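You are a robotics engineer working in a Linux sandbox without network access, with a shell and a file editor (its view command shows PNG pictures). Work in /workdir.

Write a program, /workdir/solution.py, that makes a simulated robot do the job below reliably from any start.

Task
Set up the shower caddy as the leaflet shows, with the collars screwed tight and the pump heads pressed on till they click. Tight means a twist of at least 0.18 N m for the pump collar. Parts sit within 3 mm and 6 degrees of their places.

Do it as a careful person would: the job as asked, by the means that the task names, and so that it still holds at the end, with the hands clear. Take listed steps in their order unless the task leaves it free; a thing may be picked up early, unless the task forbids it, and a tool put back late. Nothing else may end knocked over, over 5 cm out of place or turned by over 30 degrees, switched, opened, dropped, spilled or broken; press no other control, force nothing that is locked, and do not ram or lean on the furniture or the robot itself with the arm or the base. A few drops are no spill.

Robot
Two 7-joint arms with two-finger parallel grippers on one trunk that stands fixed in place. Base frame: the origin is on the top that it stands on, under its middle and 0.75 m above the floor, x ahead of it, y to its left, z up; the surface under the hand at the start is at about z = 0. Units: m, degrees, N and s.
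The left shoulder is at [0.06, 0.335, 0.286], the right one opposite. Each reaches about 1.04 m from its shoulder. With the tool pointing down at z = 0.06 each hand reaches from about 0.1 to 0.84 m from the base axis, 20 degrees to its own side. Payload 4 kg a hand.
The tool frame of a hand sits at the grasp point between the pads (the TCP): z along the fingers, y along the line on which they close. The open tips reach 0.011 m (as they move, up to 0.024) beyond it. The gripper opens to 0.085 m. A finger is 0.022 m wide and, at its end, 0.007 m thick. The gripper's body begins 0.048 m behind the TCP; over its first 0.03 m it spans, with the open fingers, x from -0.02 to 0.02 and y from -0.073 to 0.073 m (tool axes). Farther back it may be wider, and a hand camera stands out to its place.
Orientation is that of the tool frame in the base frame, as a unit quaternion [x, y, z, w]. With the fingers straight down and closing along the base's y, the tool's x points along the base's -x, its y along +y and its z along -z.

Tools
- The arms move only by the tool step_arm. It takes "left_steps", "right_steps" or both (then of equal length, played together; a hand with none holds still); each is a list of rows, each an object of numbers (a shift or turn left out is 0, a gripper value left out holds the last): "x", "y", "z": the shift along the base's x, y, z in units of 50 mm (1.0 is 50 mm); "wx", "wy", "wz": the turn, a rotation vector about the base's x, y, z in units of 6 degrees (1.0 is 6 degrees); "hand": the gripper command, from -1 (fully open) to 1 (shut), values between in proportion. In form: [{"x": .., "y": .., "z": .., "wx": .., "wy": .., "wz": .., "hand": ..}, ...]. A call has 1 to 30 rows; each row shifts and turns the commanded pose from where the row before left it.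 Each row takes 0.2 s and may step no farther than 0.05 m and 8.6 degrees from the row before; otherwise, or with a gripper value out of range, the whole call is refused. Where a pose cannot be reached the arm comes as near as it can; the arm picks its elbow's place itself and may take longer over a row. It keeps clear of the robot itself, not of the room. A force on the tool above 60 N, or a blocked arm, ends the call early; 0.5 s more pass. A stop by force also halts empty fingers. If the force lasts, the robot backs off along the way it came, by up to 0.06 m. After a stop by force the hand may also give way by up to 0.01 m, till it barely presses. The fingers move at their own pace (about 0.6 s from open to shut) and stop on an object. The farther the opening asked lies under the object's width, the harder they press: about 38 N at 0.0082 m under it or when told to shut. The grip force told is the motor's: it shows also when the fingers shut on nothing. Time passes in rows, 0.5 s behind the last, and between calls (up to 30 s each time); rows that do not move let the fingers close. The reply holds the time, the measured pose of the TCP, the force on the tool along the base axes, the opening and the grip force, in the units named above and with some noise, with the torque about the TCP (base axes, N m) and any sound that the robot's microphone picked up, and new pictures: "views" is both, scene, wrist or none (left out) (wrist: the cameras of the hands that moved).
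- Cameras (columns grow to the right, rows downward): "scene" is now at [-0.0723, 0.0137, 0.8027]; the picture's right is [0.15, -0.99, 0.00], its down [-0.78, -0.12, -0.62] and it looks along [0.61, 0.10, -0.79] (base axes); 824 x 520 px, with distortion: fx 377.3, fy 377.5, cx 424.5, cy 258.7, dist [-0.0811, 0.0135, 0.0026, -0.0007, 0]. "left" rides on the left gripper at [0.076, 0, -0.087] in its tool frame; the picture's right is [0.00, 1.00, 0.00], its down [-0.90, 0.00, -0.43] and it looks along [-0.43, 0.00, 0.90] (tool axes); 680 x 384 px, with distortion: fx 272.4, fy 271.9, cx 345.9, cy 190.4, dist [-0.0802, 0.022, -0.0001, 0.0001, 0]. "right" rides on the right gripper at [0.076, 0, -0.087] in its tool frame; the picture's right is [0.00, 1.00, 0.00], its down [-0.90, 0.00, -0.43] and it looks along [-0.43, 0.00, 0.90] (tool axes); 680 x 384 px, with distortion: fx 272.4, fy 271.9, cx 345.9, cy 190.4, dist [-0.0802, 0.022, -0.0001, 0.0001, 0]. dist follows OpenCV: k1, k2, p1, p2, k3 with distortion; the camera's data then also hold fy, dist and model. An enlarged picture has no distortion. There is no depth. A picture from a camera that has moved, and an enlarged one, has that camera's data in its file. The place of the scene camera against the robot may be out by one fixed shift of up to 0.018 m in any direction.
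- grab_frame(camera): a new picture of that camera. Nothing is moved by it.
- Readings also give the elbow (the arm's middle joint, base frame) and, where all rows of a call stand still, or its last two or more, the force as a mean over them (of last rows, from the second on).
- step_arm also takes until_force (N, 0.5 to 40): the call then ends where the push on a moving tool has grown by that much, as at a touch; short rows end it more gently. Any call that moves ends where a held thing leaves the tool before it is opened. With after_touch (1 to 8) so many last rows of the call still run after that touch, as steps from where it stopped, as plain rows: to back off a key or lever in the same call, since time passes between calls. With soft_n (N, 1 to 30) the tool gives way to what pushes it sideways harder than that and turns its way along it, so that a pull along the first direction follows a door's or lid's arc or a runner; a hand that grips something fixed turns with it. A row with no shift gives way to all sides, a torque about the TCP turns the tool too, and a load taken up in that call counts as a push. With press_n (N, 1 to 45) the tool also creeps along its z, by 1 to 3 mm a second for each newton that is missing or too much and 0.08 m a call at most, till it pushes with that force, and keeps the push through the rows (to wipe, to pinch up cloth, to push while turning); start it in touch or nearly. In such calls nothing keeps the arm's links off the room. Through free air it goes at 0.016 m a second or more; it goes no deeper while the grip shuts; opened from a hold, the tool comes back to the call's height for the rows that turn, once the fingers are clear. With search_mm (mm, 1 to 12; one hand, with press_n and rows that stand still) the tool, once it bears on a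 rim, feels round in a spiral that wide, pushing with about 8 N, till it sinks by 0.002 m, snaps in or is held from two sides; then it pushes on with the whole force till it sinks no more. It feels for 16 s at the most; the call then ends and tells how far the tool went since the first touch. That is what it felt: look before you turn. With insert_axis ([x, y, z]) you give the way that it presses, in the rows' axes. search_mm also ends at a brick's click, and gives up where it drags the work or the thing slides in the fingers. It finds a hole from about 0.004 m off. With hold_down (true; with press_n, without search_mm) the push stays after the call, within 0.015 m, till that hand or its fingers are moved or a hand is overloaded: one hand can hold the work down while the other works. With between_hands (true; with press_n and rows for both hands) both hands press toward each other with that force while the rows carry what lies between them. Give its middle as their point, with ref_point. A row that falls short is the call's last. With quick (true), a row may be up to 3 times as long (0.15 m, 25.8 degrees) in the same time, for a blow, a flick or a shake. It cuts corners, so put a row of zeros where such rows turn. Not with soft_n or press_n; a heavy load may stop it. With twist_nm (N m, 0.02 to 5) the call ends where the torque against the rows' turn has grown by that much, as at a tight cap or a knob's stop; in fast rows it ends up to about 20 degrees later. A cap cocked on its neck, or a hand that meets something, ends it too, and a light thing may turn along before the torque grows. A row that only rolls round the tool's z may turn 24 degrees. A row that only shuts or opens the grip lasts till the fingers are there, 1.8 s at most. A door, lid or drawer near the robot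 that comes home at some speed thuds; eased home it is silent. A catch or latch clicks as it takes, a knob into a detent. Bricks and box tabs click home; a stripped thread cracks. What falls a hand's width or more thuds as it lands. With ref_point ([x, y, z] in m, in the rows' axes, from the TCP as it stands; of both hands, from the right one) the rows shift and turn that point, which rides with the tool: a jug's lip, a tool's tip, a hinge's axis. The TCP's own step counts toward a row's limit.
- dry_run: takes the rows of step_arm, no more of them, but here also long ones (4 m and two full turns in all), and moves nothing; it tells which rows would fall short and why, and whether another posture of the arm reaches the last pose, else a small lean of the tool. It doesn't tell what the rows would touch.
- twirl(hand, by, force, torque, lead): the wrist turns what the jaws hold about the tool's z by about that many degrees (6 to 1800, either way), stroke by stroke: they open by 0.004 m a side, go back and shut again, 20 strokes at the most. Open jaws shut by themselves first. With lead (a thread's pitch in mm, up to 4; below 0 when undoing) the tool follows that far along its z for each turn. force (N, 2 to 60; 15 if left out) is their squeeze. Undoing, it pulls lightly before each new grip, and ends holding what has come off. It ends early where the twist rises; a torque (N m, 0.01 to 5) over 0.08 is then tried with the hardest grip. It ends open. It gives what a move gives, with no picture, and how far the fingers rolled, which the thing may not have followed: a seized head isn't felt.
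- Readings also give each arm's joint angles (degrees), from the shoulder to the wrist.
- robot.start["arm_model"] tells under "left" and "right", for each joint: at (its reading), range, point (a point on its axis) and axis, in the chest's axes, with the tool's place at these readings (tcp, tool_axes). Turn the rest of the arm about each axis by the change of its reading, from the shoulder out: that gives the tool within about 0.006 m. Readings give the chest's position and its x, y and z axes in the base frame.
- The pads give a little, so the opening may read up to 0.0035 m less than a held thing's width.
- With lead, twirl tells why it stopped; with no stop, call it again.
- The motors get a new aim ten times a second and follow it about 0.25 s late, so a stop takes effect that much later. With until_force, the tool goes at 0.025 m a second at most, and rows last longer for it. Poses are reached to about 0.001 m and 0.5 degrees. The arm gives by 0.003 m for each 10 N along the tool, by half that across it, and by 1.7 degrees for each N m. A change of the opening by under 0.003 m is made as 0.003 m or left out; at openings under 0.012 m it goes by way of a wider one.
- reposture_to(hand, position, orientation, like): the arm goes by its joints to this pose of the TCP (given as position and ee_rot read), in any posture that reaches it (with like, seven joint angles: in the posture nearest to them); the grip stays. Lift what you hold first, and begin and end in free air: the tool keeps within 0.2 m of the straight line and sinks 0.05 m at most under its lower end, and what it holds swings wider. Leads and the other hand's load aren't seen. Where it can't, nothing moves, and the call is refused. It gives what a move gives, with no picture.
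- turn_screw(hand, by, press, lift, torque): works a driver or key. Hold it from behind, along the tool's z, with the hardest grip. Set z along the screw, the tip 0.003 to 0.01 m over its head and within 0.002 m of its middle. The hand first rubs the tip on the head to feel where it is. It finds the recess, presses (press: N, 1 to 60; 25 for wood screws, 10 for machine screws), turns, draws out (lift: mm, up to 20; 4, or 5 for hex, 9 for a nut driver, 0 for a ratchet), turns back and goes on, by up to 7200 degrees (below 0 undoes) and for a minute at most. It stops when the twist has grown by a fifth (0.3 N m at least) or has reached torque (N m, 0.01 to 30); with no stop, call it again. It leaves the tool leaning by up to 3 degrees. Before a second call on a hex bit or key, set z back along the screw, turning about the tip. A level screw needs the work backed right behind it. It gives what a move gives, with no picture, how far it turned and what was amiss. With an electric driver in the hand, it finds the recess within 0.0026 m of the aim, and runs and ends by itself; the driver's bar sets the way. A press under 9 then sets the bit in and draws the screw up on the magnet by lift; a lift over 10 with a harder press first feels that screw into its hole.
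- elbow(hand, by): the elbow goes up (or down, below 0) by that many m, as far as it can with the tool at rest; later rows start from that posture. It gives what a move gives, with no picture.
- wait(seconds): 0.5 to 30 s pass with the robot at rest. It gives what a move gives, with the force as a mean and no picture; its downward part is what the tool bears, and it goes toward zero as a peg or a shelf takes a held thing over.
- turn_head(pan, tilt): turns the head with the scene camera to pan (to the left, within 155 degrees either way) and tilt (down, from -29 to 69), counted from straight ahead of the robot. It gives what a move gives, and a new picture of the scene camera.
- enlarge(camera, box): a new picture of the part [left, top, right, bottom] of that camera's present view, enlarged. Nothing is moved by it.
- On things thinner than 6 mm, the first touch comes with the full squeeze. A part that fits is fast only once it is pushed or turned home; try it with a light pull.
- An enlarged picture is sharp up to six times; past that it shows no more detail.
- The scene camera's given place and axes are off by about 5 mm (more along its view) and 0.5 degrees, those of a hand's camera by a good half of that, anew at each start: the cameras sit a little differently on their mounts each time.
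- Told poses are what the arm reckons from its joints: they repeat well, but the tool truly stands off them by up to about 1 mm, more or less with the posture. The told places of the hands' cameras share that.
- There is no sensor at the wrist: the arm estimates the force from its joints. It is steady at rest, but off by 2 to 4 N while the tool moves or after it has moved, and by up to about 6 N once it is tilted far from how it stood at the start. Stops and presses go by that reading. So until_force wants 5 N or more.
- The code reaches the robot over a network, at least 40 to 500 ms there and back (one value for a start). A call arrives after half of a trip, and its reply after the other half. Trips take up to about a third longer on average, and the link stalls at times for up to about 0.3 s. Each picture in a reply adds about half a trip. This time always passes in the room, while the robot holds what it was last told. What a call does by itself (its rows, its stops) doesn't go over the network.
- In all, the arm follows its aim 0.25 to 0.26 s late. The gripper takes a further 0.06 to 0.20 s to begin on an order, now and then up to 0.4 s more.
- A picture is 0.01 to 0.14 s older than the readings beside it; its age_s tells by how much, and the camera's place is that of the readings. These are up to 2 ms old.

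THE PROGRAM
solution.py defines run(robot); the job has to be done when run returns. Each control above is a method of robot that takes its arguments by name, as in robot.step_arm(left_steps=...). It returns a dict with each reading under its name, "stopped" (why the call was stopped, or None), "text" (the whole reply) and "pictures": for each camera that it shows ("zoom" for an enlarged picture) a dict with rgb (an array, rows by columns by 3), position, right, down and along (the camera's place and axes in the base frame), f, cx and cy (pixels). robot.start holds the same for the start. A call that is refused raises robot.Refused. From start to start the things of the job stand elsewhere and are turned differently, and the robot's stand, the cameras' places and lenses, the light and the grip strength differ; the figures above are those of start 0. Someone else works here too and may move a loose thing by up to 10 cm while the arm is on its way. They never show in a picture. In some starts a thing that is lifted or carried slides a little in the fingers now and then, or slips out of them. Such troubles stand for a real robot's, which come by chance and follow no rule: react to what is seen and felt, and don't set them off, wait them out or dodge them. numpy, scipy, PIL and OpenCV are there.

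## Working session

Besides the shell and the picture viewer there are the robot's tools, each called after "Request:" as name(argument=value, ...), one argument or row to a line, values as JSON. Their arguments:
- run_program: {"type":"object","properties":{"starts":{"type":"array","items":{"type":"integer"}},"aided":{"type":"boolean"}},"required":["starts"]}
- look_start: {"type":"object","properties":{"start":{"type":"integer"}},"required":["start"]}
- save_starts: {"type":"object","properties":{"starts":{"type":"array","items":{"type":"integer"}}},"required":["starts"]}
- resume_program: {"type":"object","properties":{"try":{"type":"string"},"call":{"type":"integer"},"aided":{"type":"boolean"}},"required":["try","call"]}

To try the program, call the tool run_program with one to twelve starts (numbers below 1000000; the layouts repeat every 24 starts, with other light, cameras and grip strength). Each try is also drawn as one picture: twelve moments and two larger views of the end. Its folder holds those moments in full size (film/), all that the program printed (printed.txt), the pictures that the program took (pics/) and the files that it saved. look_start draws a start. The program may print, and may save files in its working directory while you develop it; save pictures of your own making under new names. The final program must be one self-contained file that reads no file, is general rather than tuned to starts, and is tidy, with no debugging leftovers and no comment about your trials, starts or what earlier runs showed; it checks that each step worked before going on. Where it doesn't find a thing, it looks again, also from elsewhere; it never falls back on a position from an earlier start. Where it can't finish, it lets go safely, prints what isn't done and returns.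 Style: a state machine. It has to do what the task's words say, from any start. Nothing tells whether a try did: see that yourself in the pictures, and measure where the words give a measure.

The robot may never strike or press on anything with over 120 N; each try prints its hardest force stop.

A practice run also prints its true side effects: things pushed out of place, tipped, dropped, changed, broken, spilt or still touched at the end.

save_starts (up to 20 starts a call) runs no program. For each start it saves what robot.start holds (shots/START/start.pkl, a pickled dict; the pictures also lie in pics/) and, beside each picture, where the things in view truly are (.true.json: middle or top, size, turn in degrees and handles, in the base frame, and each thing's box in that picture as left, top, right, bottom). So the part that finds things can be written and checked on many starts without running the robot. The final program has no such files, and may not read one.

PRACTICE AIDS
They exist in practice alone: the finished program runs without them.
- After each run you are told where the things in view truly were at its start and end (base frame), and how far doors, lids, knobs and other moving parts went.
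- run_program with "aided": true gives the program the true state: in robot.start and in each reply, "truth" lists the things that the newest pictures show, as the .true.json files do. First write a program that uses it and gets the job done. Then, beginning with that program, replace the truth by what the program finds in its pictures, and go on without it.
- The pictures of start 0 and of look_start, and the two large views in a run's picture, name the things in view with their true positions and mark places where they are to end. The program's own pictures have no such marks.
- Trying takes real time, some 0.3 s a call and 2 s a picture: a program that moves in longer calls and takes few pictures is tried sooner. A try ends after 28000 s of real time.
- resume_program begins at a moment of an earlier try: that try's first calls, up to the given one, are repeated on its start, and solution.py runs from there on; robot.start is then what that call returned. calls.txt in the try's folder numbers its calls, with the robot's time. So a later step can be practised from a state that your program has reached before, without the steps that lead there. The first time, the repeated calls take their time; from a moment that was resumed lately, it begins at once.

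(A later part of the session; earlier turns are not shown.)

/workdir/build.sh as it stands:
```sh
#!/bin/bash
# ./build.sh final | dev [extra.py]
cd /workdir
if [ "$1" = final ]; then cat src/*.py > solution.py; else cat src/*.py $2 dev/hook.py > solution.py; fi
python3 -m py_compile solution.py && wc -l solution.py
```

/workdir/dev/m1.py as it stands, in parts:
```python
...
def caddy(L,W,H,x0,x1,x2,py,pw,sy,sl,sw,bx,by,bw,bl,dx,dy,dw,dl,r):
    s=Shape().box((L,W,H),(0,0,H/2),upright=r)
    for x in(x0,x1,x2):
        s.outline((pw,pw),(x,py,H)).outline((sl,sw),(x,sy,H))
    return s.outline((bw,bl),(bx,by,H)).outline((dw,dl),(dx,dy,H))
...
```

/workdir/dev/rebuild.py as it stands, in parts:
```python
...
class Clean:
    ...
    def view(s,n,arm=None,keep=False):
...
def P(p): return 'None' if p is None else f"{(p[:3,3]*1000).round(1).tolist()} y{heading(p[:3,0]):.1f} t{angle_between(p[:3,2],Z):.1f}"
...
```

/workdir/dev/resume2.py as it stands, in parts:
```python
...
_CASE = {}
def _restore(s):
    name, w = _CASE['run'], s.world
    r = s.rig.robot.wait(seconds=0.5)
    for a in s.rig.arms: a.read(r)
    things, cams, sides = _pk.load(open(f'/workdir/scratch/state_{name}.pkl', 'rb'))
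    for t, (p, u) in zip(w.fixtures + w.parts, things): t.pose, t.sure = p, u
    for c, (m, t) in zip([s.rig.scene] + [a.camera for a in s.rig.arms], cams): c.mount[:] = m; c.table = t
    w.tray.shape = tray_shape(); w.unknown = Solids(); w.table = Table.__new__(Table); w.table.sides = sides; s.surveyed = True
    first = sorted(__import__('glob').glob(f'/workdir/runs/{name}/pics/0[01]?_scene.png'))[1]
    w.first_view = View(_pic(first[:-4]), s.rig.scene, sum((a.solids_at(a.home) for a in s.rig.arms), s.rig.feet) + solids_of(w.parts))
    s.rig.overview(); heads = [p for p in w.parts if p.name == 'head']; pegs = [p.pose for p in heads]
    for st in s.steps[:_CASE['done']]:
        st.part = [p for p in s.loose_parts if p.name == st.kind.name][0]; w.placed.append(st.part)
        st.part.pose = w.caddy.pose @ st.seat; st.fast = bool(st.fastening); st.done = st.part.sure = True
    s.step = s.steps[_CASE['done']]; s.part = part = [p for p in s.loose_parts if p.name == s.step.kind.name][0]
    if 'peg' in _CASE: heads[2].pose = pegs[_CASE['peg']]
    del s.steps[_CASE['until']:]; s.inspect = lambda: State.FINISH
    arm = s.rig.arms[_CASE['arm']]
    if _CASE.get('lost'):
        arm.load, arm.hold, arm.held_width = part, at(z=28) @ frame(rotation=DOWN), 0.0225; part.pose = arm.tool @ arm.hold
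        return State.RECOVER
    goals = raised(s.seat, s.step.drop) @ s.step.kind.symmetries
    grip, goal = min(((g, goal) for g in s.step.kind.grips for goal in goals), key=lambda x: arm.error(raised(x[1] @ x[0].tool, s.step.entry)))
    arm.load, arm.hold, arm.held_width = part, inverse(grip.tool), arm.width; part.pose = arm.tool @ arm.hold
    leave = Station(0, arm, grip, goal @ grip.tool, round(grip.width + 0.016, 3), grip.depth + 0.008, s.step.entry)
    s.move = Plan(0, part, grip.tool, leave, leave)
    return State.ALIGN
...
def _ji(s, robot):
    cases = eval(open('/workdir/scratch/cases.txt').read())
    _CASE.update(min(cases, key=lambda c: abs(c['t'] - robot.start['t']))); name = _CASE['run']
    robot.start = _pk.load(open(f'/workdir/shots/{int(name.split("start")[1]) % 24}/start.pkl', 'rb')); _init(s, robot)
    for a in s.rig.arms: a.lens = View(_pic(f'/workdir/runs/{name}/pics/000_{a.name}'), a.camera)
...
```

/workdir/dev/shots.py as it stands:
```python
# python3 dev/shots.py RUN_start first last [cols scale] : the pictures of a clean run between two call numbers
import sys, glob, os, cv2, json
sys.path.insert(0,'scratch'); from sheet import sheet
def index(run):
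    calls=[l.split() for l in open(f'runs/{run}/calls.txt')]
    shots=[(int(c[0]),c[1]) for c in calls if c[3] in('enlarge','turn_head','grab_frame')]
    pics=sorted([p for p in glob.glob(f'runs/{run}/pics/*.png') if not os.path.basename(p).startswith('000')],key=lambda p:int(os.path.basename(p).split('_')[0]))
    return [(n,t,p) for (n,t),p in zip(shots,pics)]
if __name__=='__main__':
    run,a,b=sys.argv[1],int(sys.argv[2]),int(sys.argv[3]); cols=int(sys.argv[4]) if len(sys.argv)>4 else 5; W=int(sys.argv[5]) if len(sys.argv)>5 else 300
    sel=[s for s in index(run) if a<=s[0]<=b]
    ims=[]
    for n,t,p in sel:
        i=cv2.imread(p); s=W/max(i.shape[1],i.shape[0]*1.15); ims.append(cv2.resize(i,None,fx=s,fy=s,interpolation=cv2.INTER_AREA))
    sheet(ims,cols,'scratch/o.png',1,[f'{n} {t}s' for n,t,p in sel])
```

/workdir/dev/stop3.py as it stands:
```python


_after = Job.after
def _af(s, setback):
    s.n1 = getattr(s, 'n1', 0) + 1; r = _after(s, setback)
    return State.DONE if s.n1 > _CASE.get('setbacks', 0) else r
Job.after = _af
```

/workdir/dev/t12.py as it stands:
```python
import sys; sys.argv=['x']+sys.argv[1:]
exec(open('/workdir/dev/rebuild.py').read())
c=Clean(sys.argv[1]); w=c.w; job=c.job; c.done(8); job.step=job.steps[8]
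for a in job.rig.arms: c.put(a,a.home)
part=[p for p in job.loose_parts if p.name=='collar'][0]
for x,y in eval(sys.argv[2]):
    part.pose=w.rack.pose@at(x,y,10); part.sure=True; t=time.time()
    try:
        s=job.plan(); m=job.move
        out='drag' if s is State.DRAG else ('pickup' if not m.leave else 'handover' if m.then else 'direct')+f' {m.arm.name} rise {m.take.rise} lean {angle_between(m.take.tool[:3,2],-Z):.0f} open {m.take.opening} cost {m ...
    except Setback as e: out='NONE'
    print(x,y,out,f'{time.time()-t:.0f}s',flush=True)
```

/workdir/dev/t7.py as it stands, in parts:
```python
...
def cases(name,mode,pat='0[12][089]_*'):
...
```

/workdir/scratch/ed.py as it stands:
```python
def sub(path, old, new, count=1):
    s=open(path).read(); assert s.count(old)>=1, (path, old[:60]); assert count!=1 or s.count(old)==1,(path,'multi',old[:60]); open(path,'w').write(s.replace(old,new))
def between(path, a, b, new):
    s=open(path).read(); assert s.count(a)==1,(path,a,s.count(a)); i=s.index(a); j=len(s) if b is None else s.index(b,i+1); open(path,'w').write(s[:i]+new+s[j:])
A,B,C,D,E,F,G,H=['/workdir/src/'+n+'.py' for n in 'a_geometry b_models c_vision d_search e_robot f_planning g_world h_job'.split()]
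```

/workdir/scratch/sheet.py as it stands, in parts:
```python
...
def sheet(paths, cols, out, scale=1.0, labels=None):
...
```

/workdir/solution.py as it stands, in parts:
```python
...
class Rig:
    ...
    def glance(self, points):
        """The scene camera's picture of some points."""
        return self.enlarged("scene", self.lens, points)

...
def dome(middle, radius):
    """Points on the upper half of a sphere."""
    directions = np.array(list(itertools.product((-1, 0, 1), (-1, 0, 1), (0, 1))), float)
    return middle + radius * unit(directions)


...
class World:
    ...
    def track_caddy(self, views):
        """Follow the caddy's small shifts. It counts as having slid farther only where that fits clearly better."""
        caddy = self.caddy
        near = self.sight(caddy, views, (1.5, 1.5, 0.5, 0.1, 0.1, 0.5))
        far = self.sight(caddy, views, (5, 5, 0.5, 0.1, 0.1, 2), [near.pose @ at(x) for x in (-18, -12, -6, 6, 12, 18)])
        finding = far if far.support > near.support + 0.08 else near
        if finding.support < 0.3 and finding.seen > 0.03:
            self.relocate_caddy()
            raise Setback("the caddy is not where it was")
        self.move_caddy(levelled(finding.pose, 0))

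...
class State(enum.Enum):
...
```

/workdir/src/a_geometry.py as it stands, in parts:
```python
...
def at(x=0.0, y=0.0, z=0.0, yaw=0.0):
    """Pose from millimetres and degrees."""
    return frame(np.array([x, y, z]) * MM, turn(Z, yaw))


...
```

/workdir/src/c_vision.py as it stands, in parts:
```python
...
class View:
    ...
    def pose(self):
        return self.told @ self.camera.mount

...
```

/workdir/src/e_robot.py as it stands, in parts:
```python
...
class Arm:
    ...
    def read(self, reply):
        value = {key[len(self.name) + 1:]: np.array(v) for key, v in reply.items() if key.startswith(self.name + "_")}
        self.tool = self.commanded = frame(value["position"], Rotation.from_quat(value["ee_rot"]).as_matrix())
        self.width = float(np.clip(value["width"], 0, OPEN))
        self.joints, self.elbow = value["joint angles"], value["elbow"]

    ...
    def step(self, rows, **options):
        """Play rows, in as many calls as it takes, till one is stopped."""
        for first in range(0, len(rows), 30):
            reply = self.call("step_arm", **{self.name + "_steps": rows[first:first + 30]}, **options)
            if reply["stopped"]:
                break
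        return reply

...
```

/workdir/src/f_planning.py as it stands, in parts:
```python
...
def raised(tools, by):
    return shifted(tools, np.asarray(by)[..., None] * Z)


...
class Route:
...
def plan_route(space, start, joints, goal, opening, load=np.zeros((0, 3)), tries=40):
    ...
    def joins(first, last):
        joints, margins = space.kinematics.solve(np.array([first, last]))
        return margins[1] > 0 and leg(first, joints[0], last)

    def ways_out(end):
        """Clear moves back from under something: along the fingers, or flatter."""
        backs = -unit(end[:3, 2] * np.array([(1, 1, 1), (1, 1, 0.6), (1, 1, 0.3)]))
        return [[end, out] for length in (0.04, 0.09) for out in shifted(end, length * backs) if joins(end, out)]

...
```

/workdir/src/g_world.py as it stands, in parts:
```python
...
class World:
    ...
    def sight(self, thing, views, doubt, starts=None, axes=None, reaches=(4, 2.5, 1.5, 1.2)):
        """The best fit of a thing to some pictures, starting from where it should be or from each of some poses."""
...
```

```bash
cd /workdir; python3 - <<'E'
import sys; sys.path.insert(0,'scratch')
from ed import *
sub(F,'''        """Clear moves back from under something: along the fingers, or flatter."""
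''','''        """Where the way up is barred, the clear moves back: along the fingers, or flatter."""
        if joins(end, raised(end, 0.05)):
            return []
''')
E
cat runs/045_start128/printed.txt; sed -n 50,175p runs/045_start128/calls.txt | awk '{printf "%s:%s:%s  ",$1,$2,$4}' | sed 's/step_arm/s/g;s/enlarge/E/g'; echo; grep -n "def sight" -A22 src/g_world.py | head -90; grep -n "class Finding" -A32 src/*.py | cut -d- -f3-; python3 dev/shots.py 045_start128 52 135 7 255
```

```text
purple bottle: the caddy is not where it was
purple bottle: the caddy is not where it was
purple bottle: the caddy is not where it was
purple bottle: the caddy is not where it was
purple bottle: it had to be put down
the caddy is set up
50:156.6:E  51:158.9:s  52:159.2:E  53:165.5:s  54:166.7:turn_head  55:167.1:E  56:167.5:E  57:172.8:s  58:174.4:s  59:176.3:s  60:178.0:s  61:180.6:s  62:182.1:s  63:182.4:E  64:182.8:E  65:186.6:s  66:188.5:s  67:207.1:s  68:209.6:s  69:211.0:s  70:213.0:s  71:213.2:E  72:213.7:E  73:219.2:s  74:223.5:s  75:224.8:turn_head  76:225.2:E  77:225.6:E  78:229.6:s  79:230.9:s  80:232.9:s  81:235.6:s  82:241.6:s  83:245.2:elbow  84:247.1:s  85:247.4:E  86:247.7:E  87:253.6:s  88:253.8:E  89:258.6:s  90:258.9:E  91:262.7:s  92:262.9:E  93:265.4:s  94:269.2:s  95:269.5:E  96:269.9:E  97:277.5:s  98:277.8:E  99:284.8:s  100:286.0:s  101:286.3:E  102:289.8:s  103:295.4:elbow  104:298.8:s  105:299.1:E  106:303.9:s  107:304.1:E  108:307.9:s  109:308.1:E  110:311.1:s  111:315.0:s  112:315.2:E  113:315.6:E  114:321.5:s  115:321.8:E  116:325.3:s  117:325.7:E  118:328.8:s  119:334.9:elbow  120:338.6:s  121:338.8:E  122:342.9:s  123:343.1:E  124:346.3:s  125:346.6:E  126:349.6:s  127:353.6:s  128:357.6:reposture_to  129:357.9:E  130:358.3:E  131:358.7:E  132:366.2:s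  133:368.2:elbow  134:369.6:s  135:369.8:E  136:370.2:E  137:375.8:s  138:376.1:E  139:379.2:s  140:379.4:E  141:383.0:s  142:390.4:s  143:390.7:E  144:395.4:s  145:395.7:E  146:399.4:s  147:399.6:E  148:402.5:s  149:407.3:s  150:409.2:elbow  151:411.7:s  152:414.3:elbow  153:416.9:s  154:418.4:s  155:419.9:s  156:422.9:s  157:430.0:reposture_to  158:430.3:E  159:430.7:E  160:431.1:E  161:436.3:s  162:436.6:E  163:440.7:s  164:441.0:E  165:441.3:E  166:448.6:s  167:449.9:turn_head  168:450.3:E  169:450.7:E  170:455.6:s  171:457.7:s  172:459.7:s  173:461.9:s  174:466.9:s  175:468.9:elbow  
298:    def sight(self, thing, views, doubt, starts=None, axes=None, reaches=(4, 2.5, 1.5, 1.2)):
299-        """The best fit of a thing to some pictures, starting from where it should be or from each of some poses."""
300-        shape, around = thing.shape, Surroundings(thing.shape, self.others(thing))
301-        trials = [(thing.pose, reaches[-2:])] + [(start, reaches) for start in ([thing.pose] if starts is None else starts)]
302-        poses = [refine(shape, start, views, around.solids, doubt, steps, axes) for start, steps in trials]
303-        (support, seen), pose = max(((edge_support(shape, pose, views, around.solids), pose) for pose in poses),
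304-                                    key=lambda pair: pair[0])
305-        finding = Search(thing, views, around, apply(pose, shape.middle), 0.002).judge(pose)
306-        return replace(finding, support=support, seen=seen)
307-
308-    def misalignment(self, upper, lower):
309-        """How much farther than supposed one thing stands beside another, and the doubt that is left.
310-
311-        Each picture that shows both tells this across its line of sight, however its camera sits.
312-        """
313-        stiffness, force = np.eye(2) / (1.2 * MM) ** 2, np.zeros(2)
314-        for view in self.views:
315-            across = unit(np.cross(upper.middle - view.eye, Z))
316-            axes, shifts = np.c_[across, np.cross(Z, across), Z], []
317-            for thing in (upper, lower):
318-                starts = shifted(thing.pose, np.outer((-2, 0, 2), MM * across))
319-                finding = self.sight(thing, [view], (2, 0.01, 2, 0.01, 0.01, 0.01), starts, axes, (2.5, 1.5, 1.2, 1.2))
320-                if finding.support > 0.38:
--
356:    def sight_load(self, arm, views, wobble, wary):
357-        """Measure the load in the fingers; in any doubt the other hand's camera looks at it too, from two sides."""
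358-        part, other = arm.load, self.rig.other(arm)
359-        finding, cloud, radius = self.fit_load(arm, views, wobble), apply(part.pose, part.shape.cloud), part.shape.radius
360-        if wary or finding.support < SURE + 0.05 or norm(apply(finding.pose, part.shape.cloud) - cloud).max() > 3 * MM:
361-            views = self.views = list(views)
362-            for _ in range(2):
363-                self.look(part.middle, 1.2 * radius + 0.02, 0.24 + radius, (45, 60, 72), [other], thinned(cloud, 30),
364-                          ignore=[part])
365-            self.park(other)
366-            finding = self.fit_load(arm, views, wobble)
367-        if finding.support < SURE:
368-            turned = self.search_load(arm, views)
369-            finding = turned if turned.fits and turned.support > finding.support + 0.15 else finding
370-        part.sure = finding.support > 0.25
371-        if not part.sure:
372-            raise Setback("it does not show in the fingers as it should")
373-        part.pose, arm.hold = finding.pose, inverse(arm.tool) @ finding.pose
374-        if finding.support > SURE:
375-            self.check_way_up(part, views)
src/d_search.py:141:class Finding:
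    pose: np.ndarray
    score: float
    colour: float  # from -1 to 1: how well the colour fits where the thing shows
    edge: float  # from 0 to 1: how well its edges show
    seen: float  # in how many whole views it shows
    support: float = 0.0  # from 0 to 1: how well the edges fit at full resolution

    @property
    def merit(self):
        return max(self.score, 0.2) * self.support * (1 if self.colour > -0.2 else 0.1)

    @property
    def plausible(self):
        """Whether it is worth a closer look."""
        return self.support > (0.2 if self.colour > 0 else SURE + 0.1) and self.colour > -0.2

    @property
    def fits(self):
        """Whether it bears out a thing that was expected there."""
        return self.support > (0.33 if self.colour > 0.1 else SURE) and self.colour > -0.33


def best_views(views, around, middle, radius, count=4):
    """The few views that show a place largest and least hidden, from different sides."""
    probes = middle + 0.5 * radius * np.vstack([np.eye(3), -np.eye(3)[:2]])
    worth = np.zeros(len(views))
    for i, view in enumerate(views):
        shown = view.contains(view.project(probes)[0])
        if shown.any():
            shown &= ~(around.solids + view.robot).hide(view.eye, probes + 0.7 * radius * unit(view.eye - middle))
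            worth[i] = shown.mean() ** 2 * min(view.focal[0] * radius / norm(view.eye - middle), 50)
    sights, chosen = np.array([view.eye for view in views]) - middle, []
```

View /workdir/scratch/o.png

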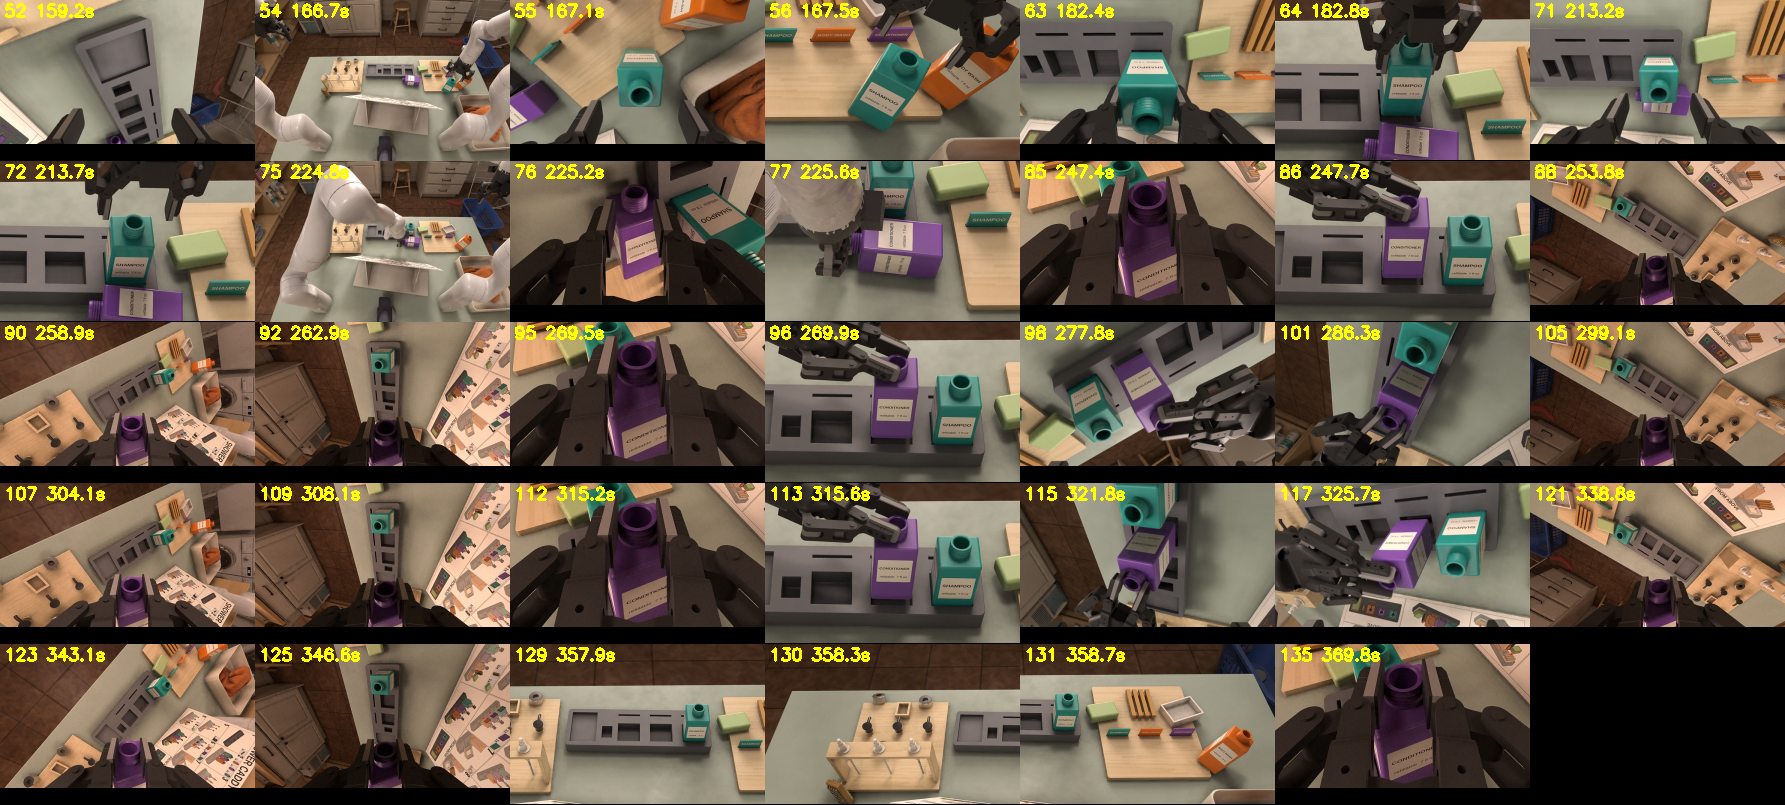

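```bash
cd /workdir; cat > dev/t13.py <<'E'
import sys; sys.argv=['x']+sys.argv[1:]
exec(open('/workdir/dev/rebuild.py').read())
c=Clean('045_start128'); w=c.w; job=c.job
print(P(w.caddy.pose))
for n,arm,done in ((63,1,0),(71,1,1),(85,0,1),(95,0,1)):
    if done and not w.placed: c.done(1)
    h=c.view(n,job.rig.arms[arm]); s=c.view(n+1,keep=True)
    b=[p for p in w.parts if p.name==('teal bottle' if n<80 else 'purple bottle')][0]; b.pose=raised(w.caddy.pose@job.steps[n>80].seat,0.031*(n!=71))
    for name,v in (('hand',[h]),('scene',[s]),('both',[h,s])):
        near=w.sight(w.caddy,v,(1.5,1.5,0.5,0.1,0.1,0.5)); far=w.sight(w.caddy,v,(5,5,0.5,0.1,0.1,2),[near.pose@at(x) for x in (-18,-12,-6,6,12,18)])
        print(n,name,P(near.pose),f'p{near.support:.2f} seen {near.seen:.3f} | far',P(far.pose),f'p{far.support:.2f}')
E
timeout 200 python3 dev/t13.py; grep -h "sight caddy" runs/03[14]_start*/log.txt | sed -E 's/.*\(([0-9.: ]*)\) c.*/\1/' | grep -v " " | awk -F: '{print $2}' | sort -n | uniq -c | head -20; grep -n "sight" dev/hook.py | head -5 | cut -c1-250; grep -n "def edge_support" -A18 src/c_vision.py
```

```text
[527.8, -37.5, -0.1] y88.9 t0.0
63 hand [527.7, -38.1, 0.5] y89.0 t0.0 p0.70 seen 1.348 | far [527.7, -38.1, 0.5] y89.0 t0.0 p0.70
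63 scene [527.6, -37.7, -0.2] y89.0 t0.1 p0.85 seen 0.856 | far [527.6, -37.7, -0.1] y89.0 t0.1 p0.85
63 both [527.6, -37.7, -0.0] y89.0 t0.1 p0.75 seen 2.205 | far [527.6, -37.7, -0.0] y89.0 t0.1 p0.75
71 hand [526.2, -39.4, 0.4] y88.5 t0.1 p0.67 seen 1.421 | far [526.2, -39.4, 0.5] y88.5 t0.1 p0.67
71 scene [525.8, -39.0, -0.2] y88.4 t0.0 p0.86 seen 0.809 | far [525.7, -38.9, -0.1] y88.7 t0.0 p0.84
71 both [525.9, -38.9, -0.3] y88.5 t0.1 p0.74 seen 2.228 | far [525.9, -38.9, -0.3] y88.5 t0.1 p0.74
85 hand [526.0, -38.2, -0.0] y88.6 t0.0 p0.38 seen 0.141 | far [525.4, -38.2, 0.0] y88.8 t0.0 p0.38
85 scene [526.1, -39.0, -0.3] y88.4 t0.0 p0.80 seen 1.067 | far [526.1, -39.0, -0.2] y88.5 t0.0 p0.79
85 both [526.3, -39.0, -0.5] y88.5 t0.1 p0.75 seen 1.208 | far [526.5, -38.9, -0.5] y88.7 t0.0 p0.72
95 hand [526.1, -37.8, -0.1] y88.6 t0.0 p0.41 seen 0.131 | far [525.3, -37.9, -0.0] y88.9 t0.0 p0.42
95 scene [525.9, -39.1, -0.2] y88.4 t0.0 p0.80 seen 1.062 | far [526.0, -39.0, -0.1] y88.6 t0.0 p0.78
95 both [526.3, -39.0, -0.7] y88.5 t0.1 p0.76 seen 1.189 | far [526.5, -39.0, -0.6] y88.7 t0.0 p0.71
      4 0.0
      6 0.1
     11 0.2
     45 0.3
     40 0.4
     44 0.5
     67 0.6
      6 0.7
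      4 0.8
      3 0.9
      5 1.0
      5 1.1
     11 1.2
     10 1.3
      5 1.4
      6 1.5
48:def _sight(w, f, dt, thing, views, *a, **k):
54:    _log(f'  sight {thing.name} #{[v.n for v in views]} d{_r(d[:3]*1000)} r{_r(np.degrees(d[3:]))} p{f.support:.2f} ({each}) c{f.colour:.2f}{"" if f.fits else " UNFIT"}' + _truth(thing, f.pose))
55:    for v in views: _REC.append(('sight', v.n, thing.name, thing.pose.copy(), f.pose, [(t.name, t.pose.copy()) for t in w.others(thing)], a, k, [v.n for v in views]))
56:_wrap(World, 'sight', _sight)
70:def _sight_load(w, arm, views, *a):
220:def edge_support(shape, pose, views, others, width=0.6):
221-    """Mean support of the visible model edges, and how many views' worth of them there are."""
222-    matches = [m for m in (match_edges(v, shape, pose, others, 3 * width * MM) for v in views) if m]
223-    support = np.concatenate([[]] + [m.nearest(np.zeros(len(m.rows)), width * MM)[1] for m in matches])
224-    return support.sum() / (len(support) + 5), len(support) / (0.4 * len(shape.edges))
225-
226-
227-def mark_support(shape, pose, view, others):
228-    """How much the picture varies at each of the shape's marks that shows."""
229-    points, normals = apply(pose, shape.marks[:, :3]), spin(pose, shape.marks[:, 3:])
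230-    pixels, _ = view.project(points)
231-    shown = view.contains(pixels, 4) & (angle_between(normals, view.eye - points) < 72)
232-    shown &= ~(others + view.robot).hide(view.eye, points)
233-    if not shown.any():
234-        return []
235-    tangent = view.project(points + MM * pose[:3, 0])[0][shown] - pixels[shown]
236-    gx, gy = (sample(image, pixels[None, shown])[0] for image in view.slopes(1.5 if norm(tangent).mean() > 4 else 0.8))
237-    height = norm(gx * unit(tangent)[:, :1] + gy * unit(tangent)[:, 1:])
238-    return height ** 2 / (height ** 2 + 0.07 ** 2)
```

```bash
cd /workdir; python3 - <<'E'
import sys; sys.path.insert(0,'scratch')
from ed import *
sub(G,'''        caddy = self.caddy
        near = self.sight(caddy, views, (1.5, 1.5, 0.5, 0.1, 0.1, 0.5))
''','''        caddy, doubt = self.caddy, (1.5, 1.5, 0.5, 0.1, 0.1, 0.5)
        near = self.sight(caddy, views, doubt)
        if near.seen < 0.18 or near.support < 0.3:  # the hand and its load may hide nearly all of it
            views = [*views, self.rig.glance(dome(caddy.middle, 0.19))]
            near = self.sight(caddy, views, doubt)
''')
sub('/workdir/dev/resume2.py','''    if _CASE.get('lost'):''','''    if _CASE.get('free'):
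        part.pose = part.last = w.rack.pose @ at(*_CASE['free']); part.sure = False
        return State.CHOOSE
    if _CASE.get('lost'):''')
sub('/workdir/scratch/cases.txt',"[dict(","[dict(run='045_start131',t=679,done=8,until=9,arm=0,free=(15,20,10),setbacks=6),\n dict(")
E
./build.sh dev "dev/resume2.py dev/stop3.py"
```

```text
3154 solution.py
```

Request:
resume_program(
  try="045_start131",
  call=246,
)

```text
start 131: the program ran to its end; ended at 905 s after 43 calls; force stops 0; side effects: none; picture: runs/046_start131/film.png
truly, at the start (base frame, m): shower caddy middle [0.512, -0.026, 0.015], turned 137.0 degrees; refill bottle middle [0.373, -0.367, 0.068], turned 60.0 degrees; pump tube middle [0.405, 0.195, 0.084], turned 90.0 degrees; name plate middle [0.48, -0.295, 0.021], turned 90.0 degrees; refill bottle middle [0.384, -0.278, 0.068], turned -102.0 degrees; pump tube middle [0.405, 0.27, 0.084], turned 90.0 degrees; name plate middle [0.48, -0.445, 0.021], turned 90.0 degrees; refill bottle middle [0.339, -0.443, 0.061], turned -85.0 degrees; pump tube middle [0.405, 0.345, 0.084], turned 90.0 degrees; name plate middle [0.48, -0.37, 0.021], turned 90.0 degrees; drip dish middle [0.565, -0.471, 0.023], turned -31.0 degrees; soap grid middle [0.57, -0.365, 0.02], turned 90.0 degrees; olive soap middle [0.609, -0.267, 0.023], turned -20.0 degrees; hand brush middle [0.486, 0.35, 0.054], turned 112.0 degrees; pump collar middle [0.461, 0.183, 0.019], turned 71.0 degrees; pump head middle [0.54, 0.195, 0.032], turned 90.0 degrees
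truly, at the end (base frame, m): shower caddy middle [0.512, -0.026, 0.015], turned 137.0 degrees; refill bottle middle [0.595, -0.125, 0.064], turned 138.0 degrees; pump tube middle [0.596, -0.124, 0.086], turned 47.0 degrees; name plate middle [0.48, -0.295, 0.021], turned 90.0 degrees; refill bottle middle [0.541, -0.073, 0.064], turned -132.0 degrees; pump tube middle [0.54, -0.073, 0.086], turned 66.0 degrees; name plate middle [0.48, -0.445, 0.021], turned 90.0 degrees; refill bottle middle [0.486, -0.022, 0.064], turned 48.0 degrees; pump tube middle [0.486, -0.022, 0.086], turned 46.0 degrees; name plate middle [0.48, -0.37, 0.021], turned 90.0 degrees; drip dish middle [0.565, -0.471, 0.023], turned -31.0 degrees; soap grid middle [0.57, -0.365, 0.02], turned 90.0 degrees; olive soap middle [0.609, -0.267, 0.023], turned -20.0 degrees; hand brush middle [0.486, 0.35, 0.054], turned 112.0 degrees; pump collar middle [0.595, -0.125, 0.115], turned 177.0 degrees; pump head middle [0.541, 0.195, 0.032], turned 90.0 degrees
collar: there is no way to it from where the arms stood
the caddy is set up
```

```bash
cd /workdir; grep -v "^\[[0-9]* [0-9]*s\]   sight" runs/046_start131/log.txt | cut -c1-170 | head -70; ls runs/046_start131/pics | tail -30 | tr '\n' ' '; python3 - <<'E'
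import sys,glob,cv2
sys.path.insert(0,'/workdir/scratch'); from sheet import sheet
ps=sorted(glob.glob('/workdir/runs/046_start131/pics/*.png'))[-20:]
ims=[]
for p in ps:
    i=cv2.imread(p); s=340/max(i.shape[1],i.shape[0]*1.15); ims.append(cv2.resize(i,None,fx=s,fy=s,interpolation=cv2.INTER_AREA))
sheet(ims,5,'/workdir/scratch/o.png',1,[p.split('/')[-1] for p in ps])
E
```

```text
[0 0s] STATE survey
[5 694s]   look [0.42, 0.29, 0.02] #5 eye [0.54, 0.34, 0.22] 5s
[7 698s]   look [0.42, 0.29, 0.02] #7 eye [0.49, 0.18, 0.22] 3s
[8 698s]   note collar [416.4, 293.0, 10.0] y34.5 t0.0 p0.63 c0.80 s2.86
[8 698s]   SOUGHT collar True 10s
[9 731s] SETBACK collar in plan : there is no way to it from where the arms stood
[9 731s] STATE recover
[9 731s] == collar left cost 5.9 lean 42 w 34 open 0.05/0.05 from [416.4, 293.0, 10.0] y34.5 t0.0 cpu 30s real 947s
[16 772s]   feel met=False tool [428.4, 286.6, 35.2] y-25.3 t138.1 part  F[0.3, 0.2, 0.3]
[17 773s]   grip 0 w=0.0337
[23 782s]   held collar #[22, 23] firm p0.74 loose p0.74 [-0.1, 0.0, -0.4] [0.1, 0.4, -0.1] firm (0.77:1.0/0.67:0.9)
[25 786s]   feel met=False tool [488.5, -8.1, 182.8] y77.0 t138.0 part [485.4, -21.5, 158.1] y136.9 t0.2 F[-1.4, -1.2, 1.5]
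[26 789s]   feel met=False tool [488.7, -9.0, 140.0] y76.9 t137.9 part [485.6, -22.5, 115.3] y136.8 t0.1 F[-2.6, -0.9, 6.1]
[27 790s]   grip 0.05 w=0.0504
[30 792s] STATE tighten
[33 801s]   feel met=False tool [486.3, -22.6, 137.3] y-43.1 t179.6 part  F[-0.3, -1.0, -0.4]
[34 852s]     twirl left {'by': 720, 'force': 20, 'torque': 0.33, 'lead': 3} fingers rolled: 720.0|strokes: 5 F [0.1, 0.2, -1.3] w 0.0504
[35 853s]   grip 0.05 w=0.0504
[37 894s]     twirl left {'by': 720, 'force': 20, 'torque': 0.33, 'lead': 3} fingers rolled: 332.0|strokes: 4|stopped: the twist at the wrist rose to the torque asked for
[38 895s]   grip 0.05 w=0.0499
[41 897s] STATE finish
[42 899s]     elbow left {'by': 0.024760014157243493}  F [0.0, -0.3, 0.1] w 0.0499
[43 905s] END real 1178 cpu 72 MB 326
286_zoom.json 286_zoom.png 288_scene.json 288_scene.png 291_zoom.json 291_zoom.png 293_zoom.json 293_zoom.png 294_zoom.json 294_zoom.png 300_scene.json 300_scene.png 301_zoom.json 301_zoom.png 302_zoom.json 302_zoom.png 309_zoom.json 309_zoom.png 310_zoom.json 310_zoom.png 311_zoom.json 311_zoom.png 316_zoom.json 316_zoom.png 317_zoom.json 317_zoom.png 329_zoom.json 329_zoom.png 330_zoom.json 330_zoom.png 
```

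View /workdir/scratch/o.png

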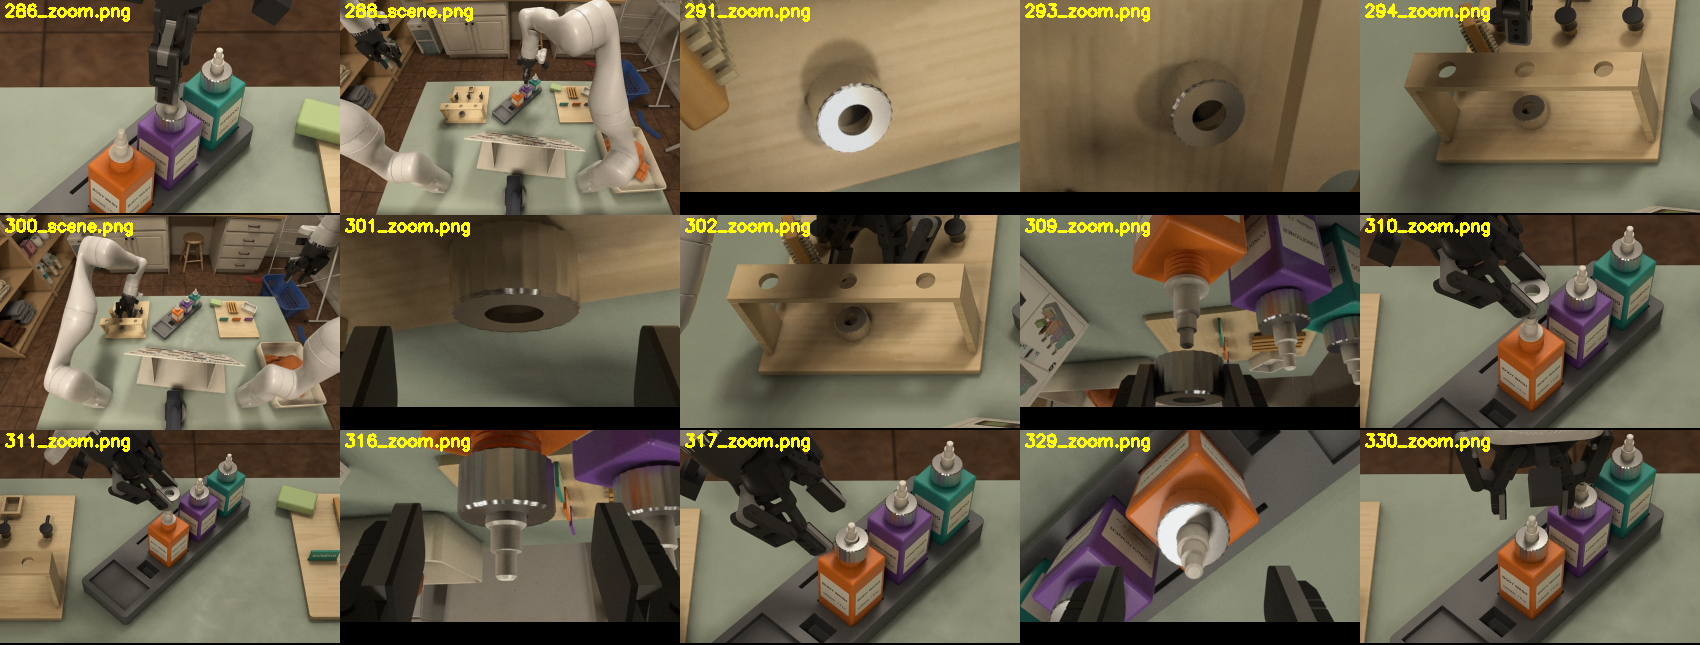

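```bash
cd /workdir; ./build.sh final; python3 dev/unused.py; cp solution.py scratch/final_v3.py; awk 'length>125' solution.py | wc -l; diff scratch/final_v2.py solution.py
```

```text
2996 solution.py
unused: []
long []
0
1548,1550c1548,1550
<     def takes(self, space, pose):
<         """The stations at which an arm could take such a part at a pose."""
<         return Stations(space, self.grips + self.pickups, pose @ self.symmetries, self.lift, 0.018)
---
>     def takes(self, space, pose, cramped=False):
>         """The stations at which an arm could take such a part at a pose; in a cramped place it is barely lifted."""
>         return Stations(space, self.grips + self.pickups, pose @ self.symmetries, 2 * MM if cramped else self.lift, 0.018)
1584c1584,1586
<              grips((0, 0, 9.2), 18.5, [0, 180], 0, [(0, 10, 0), (0, 0, 0.3), (0, -6, 0.6)], 1.5, on_end), lift=0.045),
---
>              grips((0, 0, 9.2), 18.5, [0, 180], 0, [(0, 10, 0), (0, 0, 0.3), (0, -6, 0.6)], 1.5, on_end)
>              + along(lambda lean: grips((0, 0, 13), 33.6, [0], 70, [(0, 2.5, 0)] + corners(1.5, 0.6, 7), 2.5,
>                                         turn(Z, 2 * lean) @ turn(Y, lean)), (0, 4)), lift=0.045),
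1896a1899,1905
>     def ways_out(end):
>         """Where the way up is barred, the clear moves back: along the fingers, or flatter."""
>         if joins(end, raised(end, 0.05)):
>             return []
>         backs = -unit(end[:3, 2] * np.array([(1, 1, 1), (1, 1, 0.6), (1, 1, 0.3)]))
>         return [[end, out] for length in (0.04, 0.09) for out in shifted(end, length * backs) if joins(end, out)]
> 
1901c1910
<         trees = [[start]], [[goal]]  # the clear chains of poses that lead away from each end
---
>         trees = [[[end]] + ways_out(end) for end in ends]  # the clear chains of poses that lead away from each end
2184,2185c2193,2197
<         caddy = self.caddy
<         near = self.sight(caddy, views, (1.5, 1.5, 0.5, 0.1, 0.1, 0.5))
---
>         caddy, doubt = self.caddy, (1.5, 1.5, 0.5, 0.1, 0.1, 0.5)
>         near = self.sight(caddy, views, doubt)
>         if near.seen < 0.18 or near.support < 0.3:  # the hand and its load may hide nearly all of it
>             views = [*views, self.rig.glance(dome(caddy.middle, 0.19))]
>             near = self.sight(caddy, views, doubt)
2540c2552,2553
<     def plan(self):
---
>     def find_move(self, parts, cramped=False):
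>         """Settle on one of some parts and a way to move it; False if there is none."""
2542,2544d2554
<         if holder and (blockers or holder.load.name != kind.name):
<             return State.SET_DOWN
<         parts = [holder.load] if holder else blockers or [p for p in self.loose_parts if p.sure and p.name == kind.name]
2550c2560
<             takes[part, arm] = self.kinds[part.name].takes(spaces[part][arm], part.pose)
---
>             takes[part, arm] = self.kinds[part.name].takes(spaces[part][arm], part.pose, cramped)
2574c2584,2588
<                 return State.CARRY if holder else State.APPROACH
---
>                 return True
>         return False
> 
>     def plan(self):
>         name, arms, holder, blockers = self.step.kind.name, self.rig.arms, self.holder, self.in_the_way()
2576c2590,2594
<             return State.SET_DOWN
---
>             fit = not blockers and holder.load.name == name
>             return State.CARRY if fit and self.find_move([holder.load]) else State.SET_DOWN
>         parts = blockers or [part for part in self.loose_parts if part.sure and part.name == name]
>         if self.find_move(parts):
>             return State.APPROACH
2579a2598,2599
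>         if self.find_move(parts, cramped=True):
>             return State.APPROACH
2581c2601,2602
<             self.slide = next(drags(self.part, self.kinds[self.part.name], spaces[self.part], self.world.table), None)
---
>             spaces = {arm: self.world.space(arm, self.part) for arm in arms}
>             self.slide = next(drags(self.part, self.kinds[self.part.name], spaces, self.world.table), None)
```

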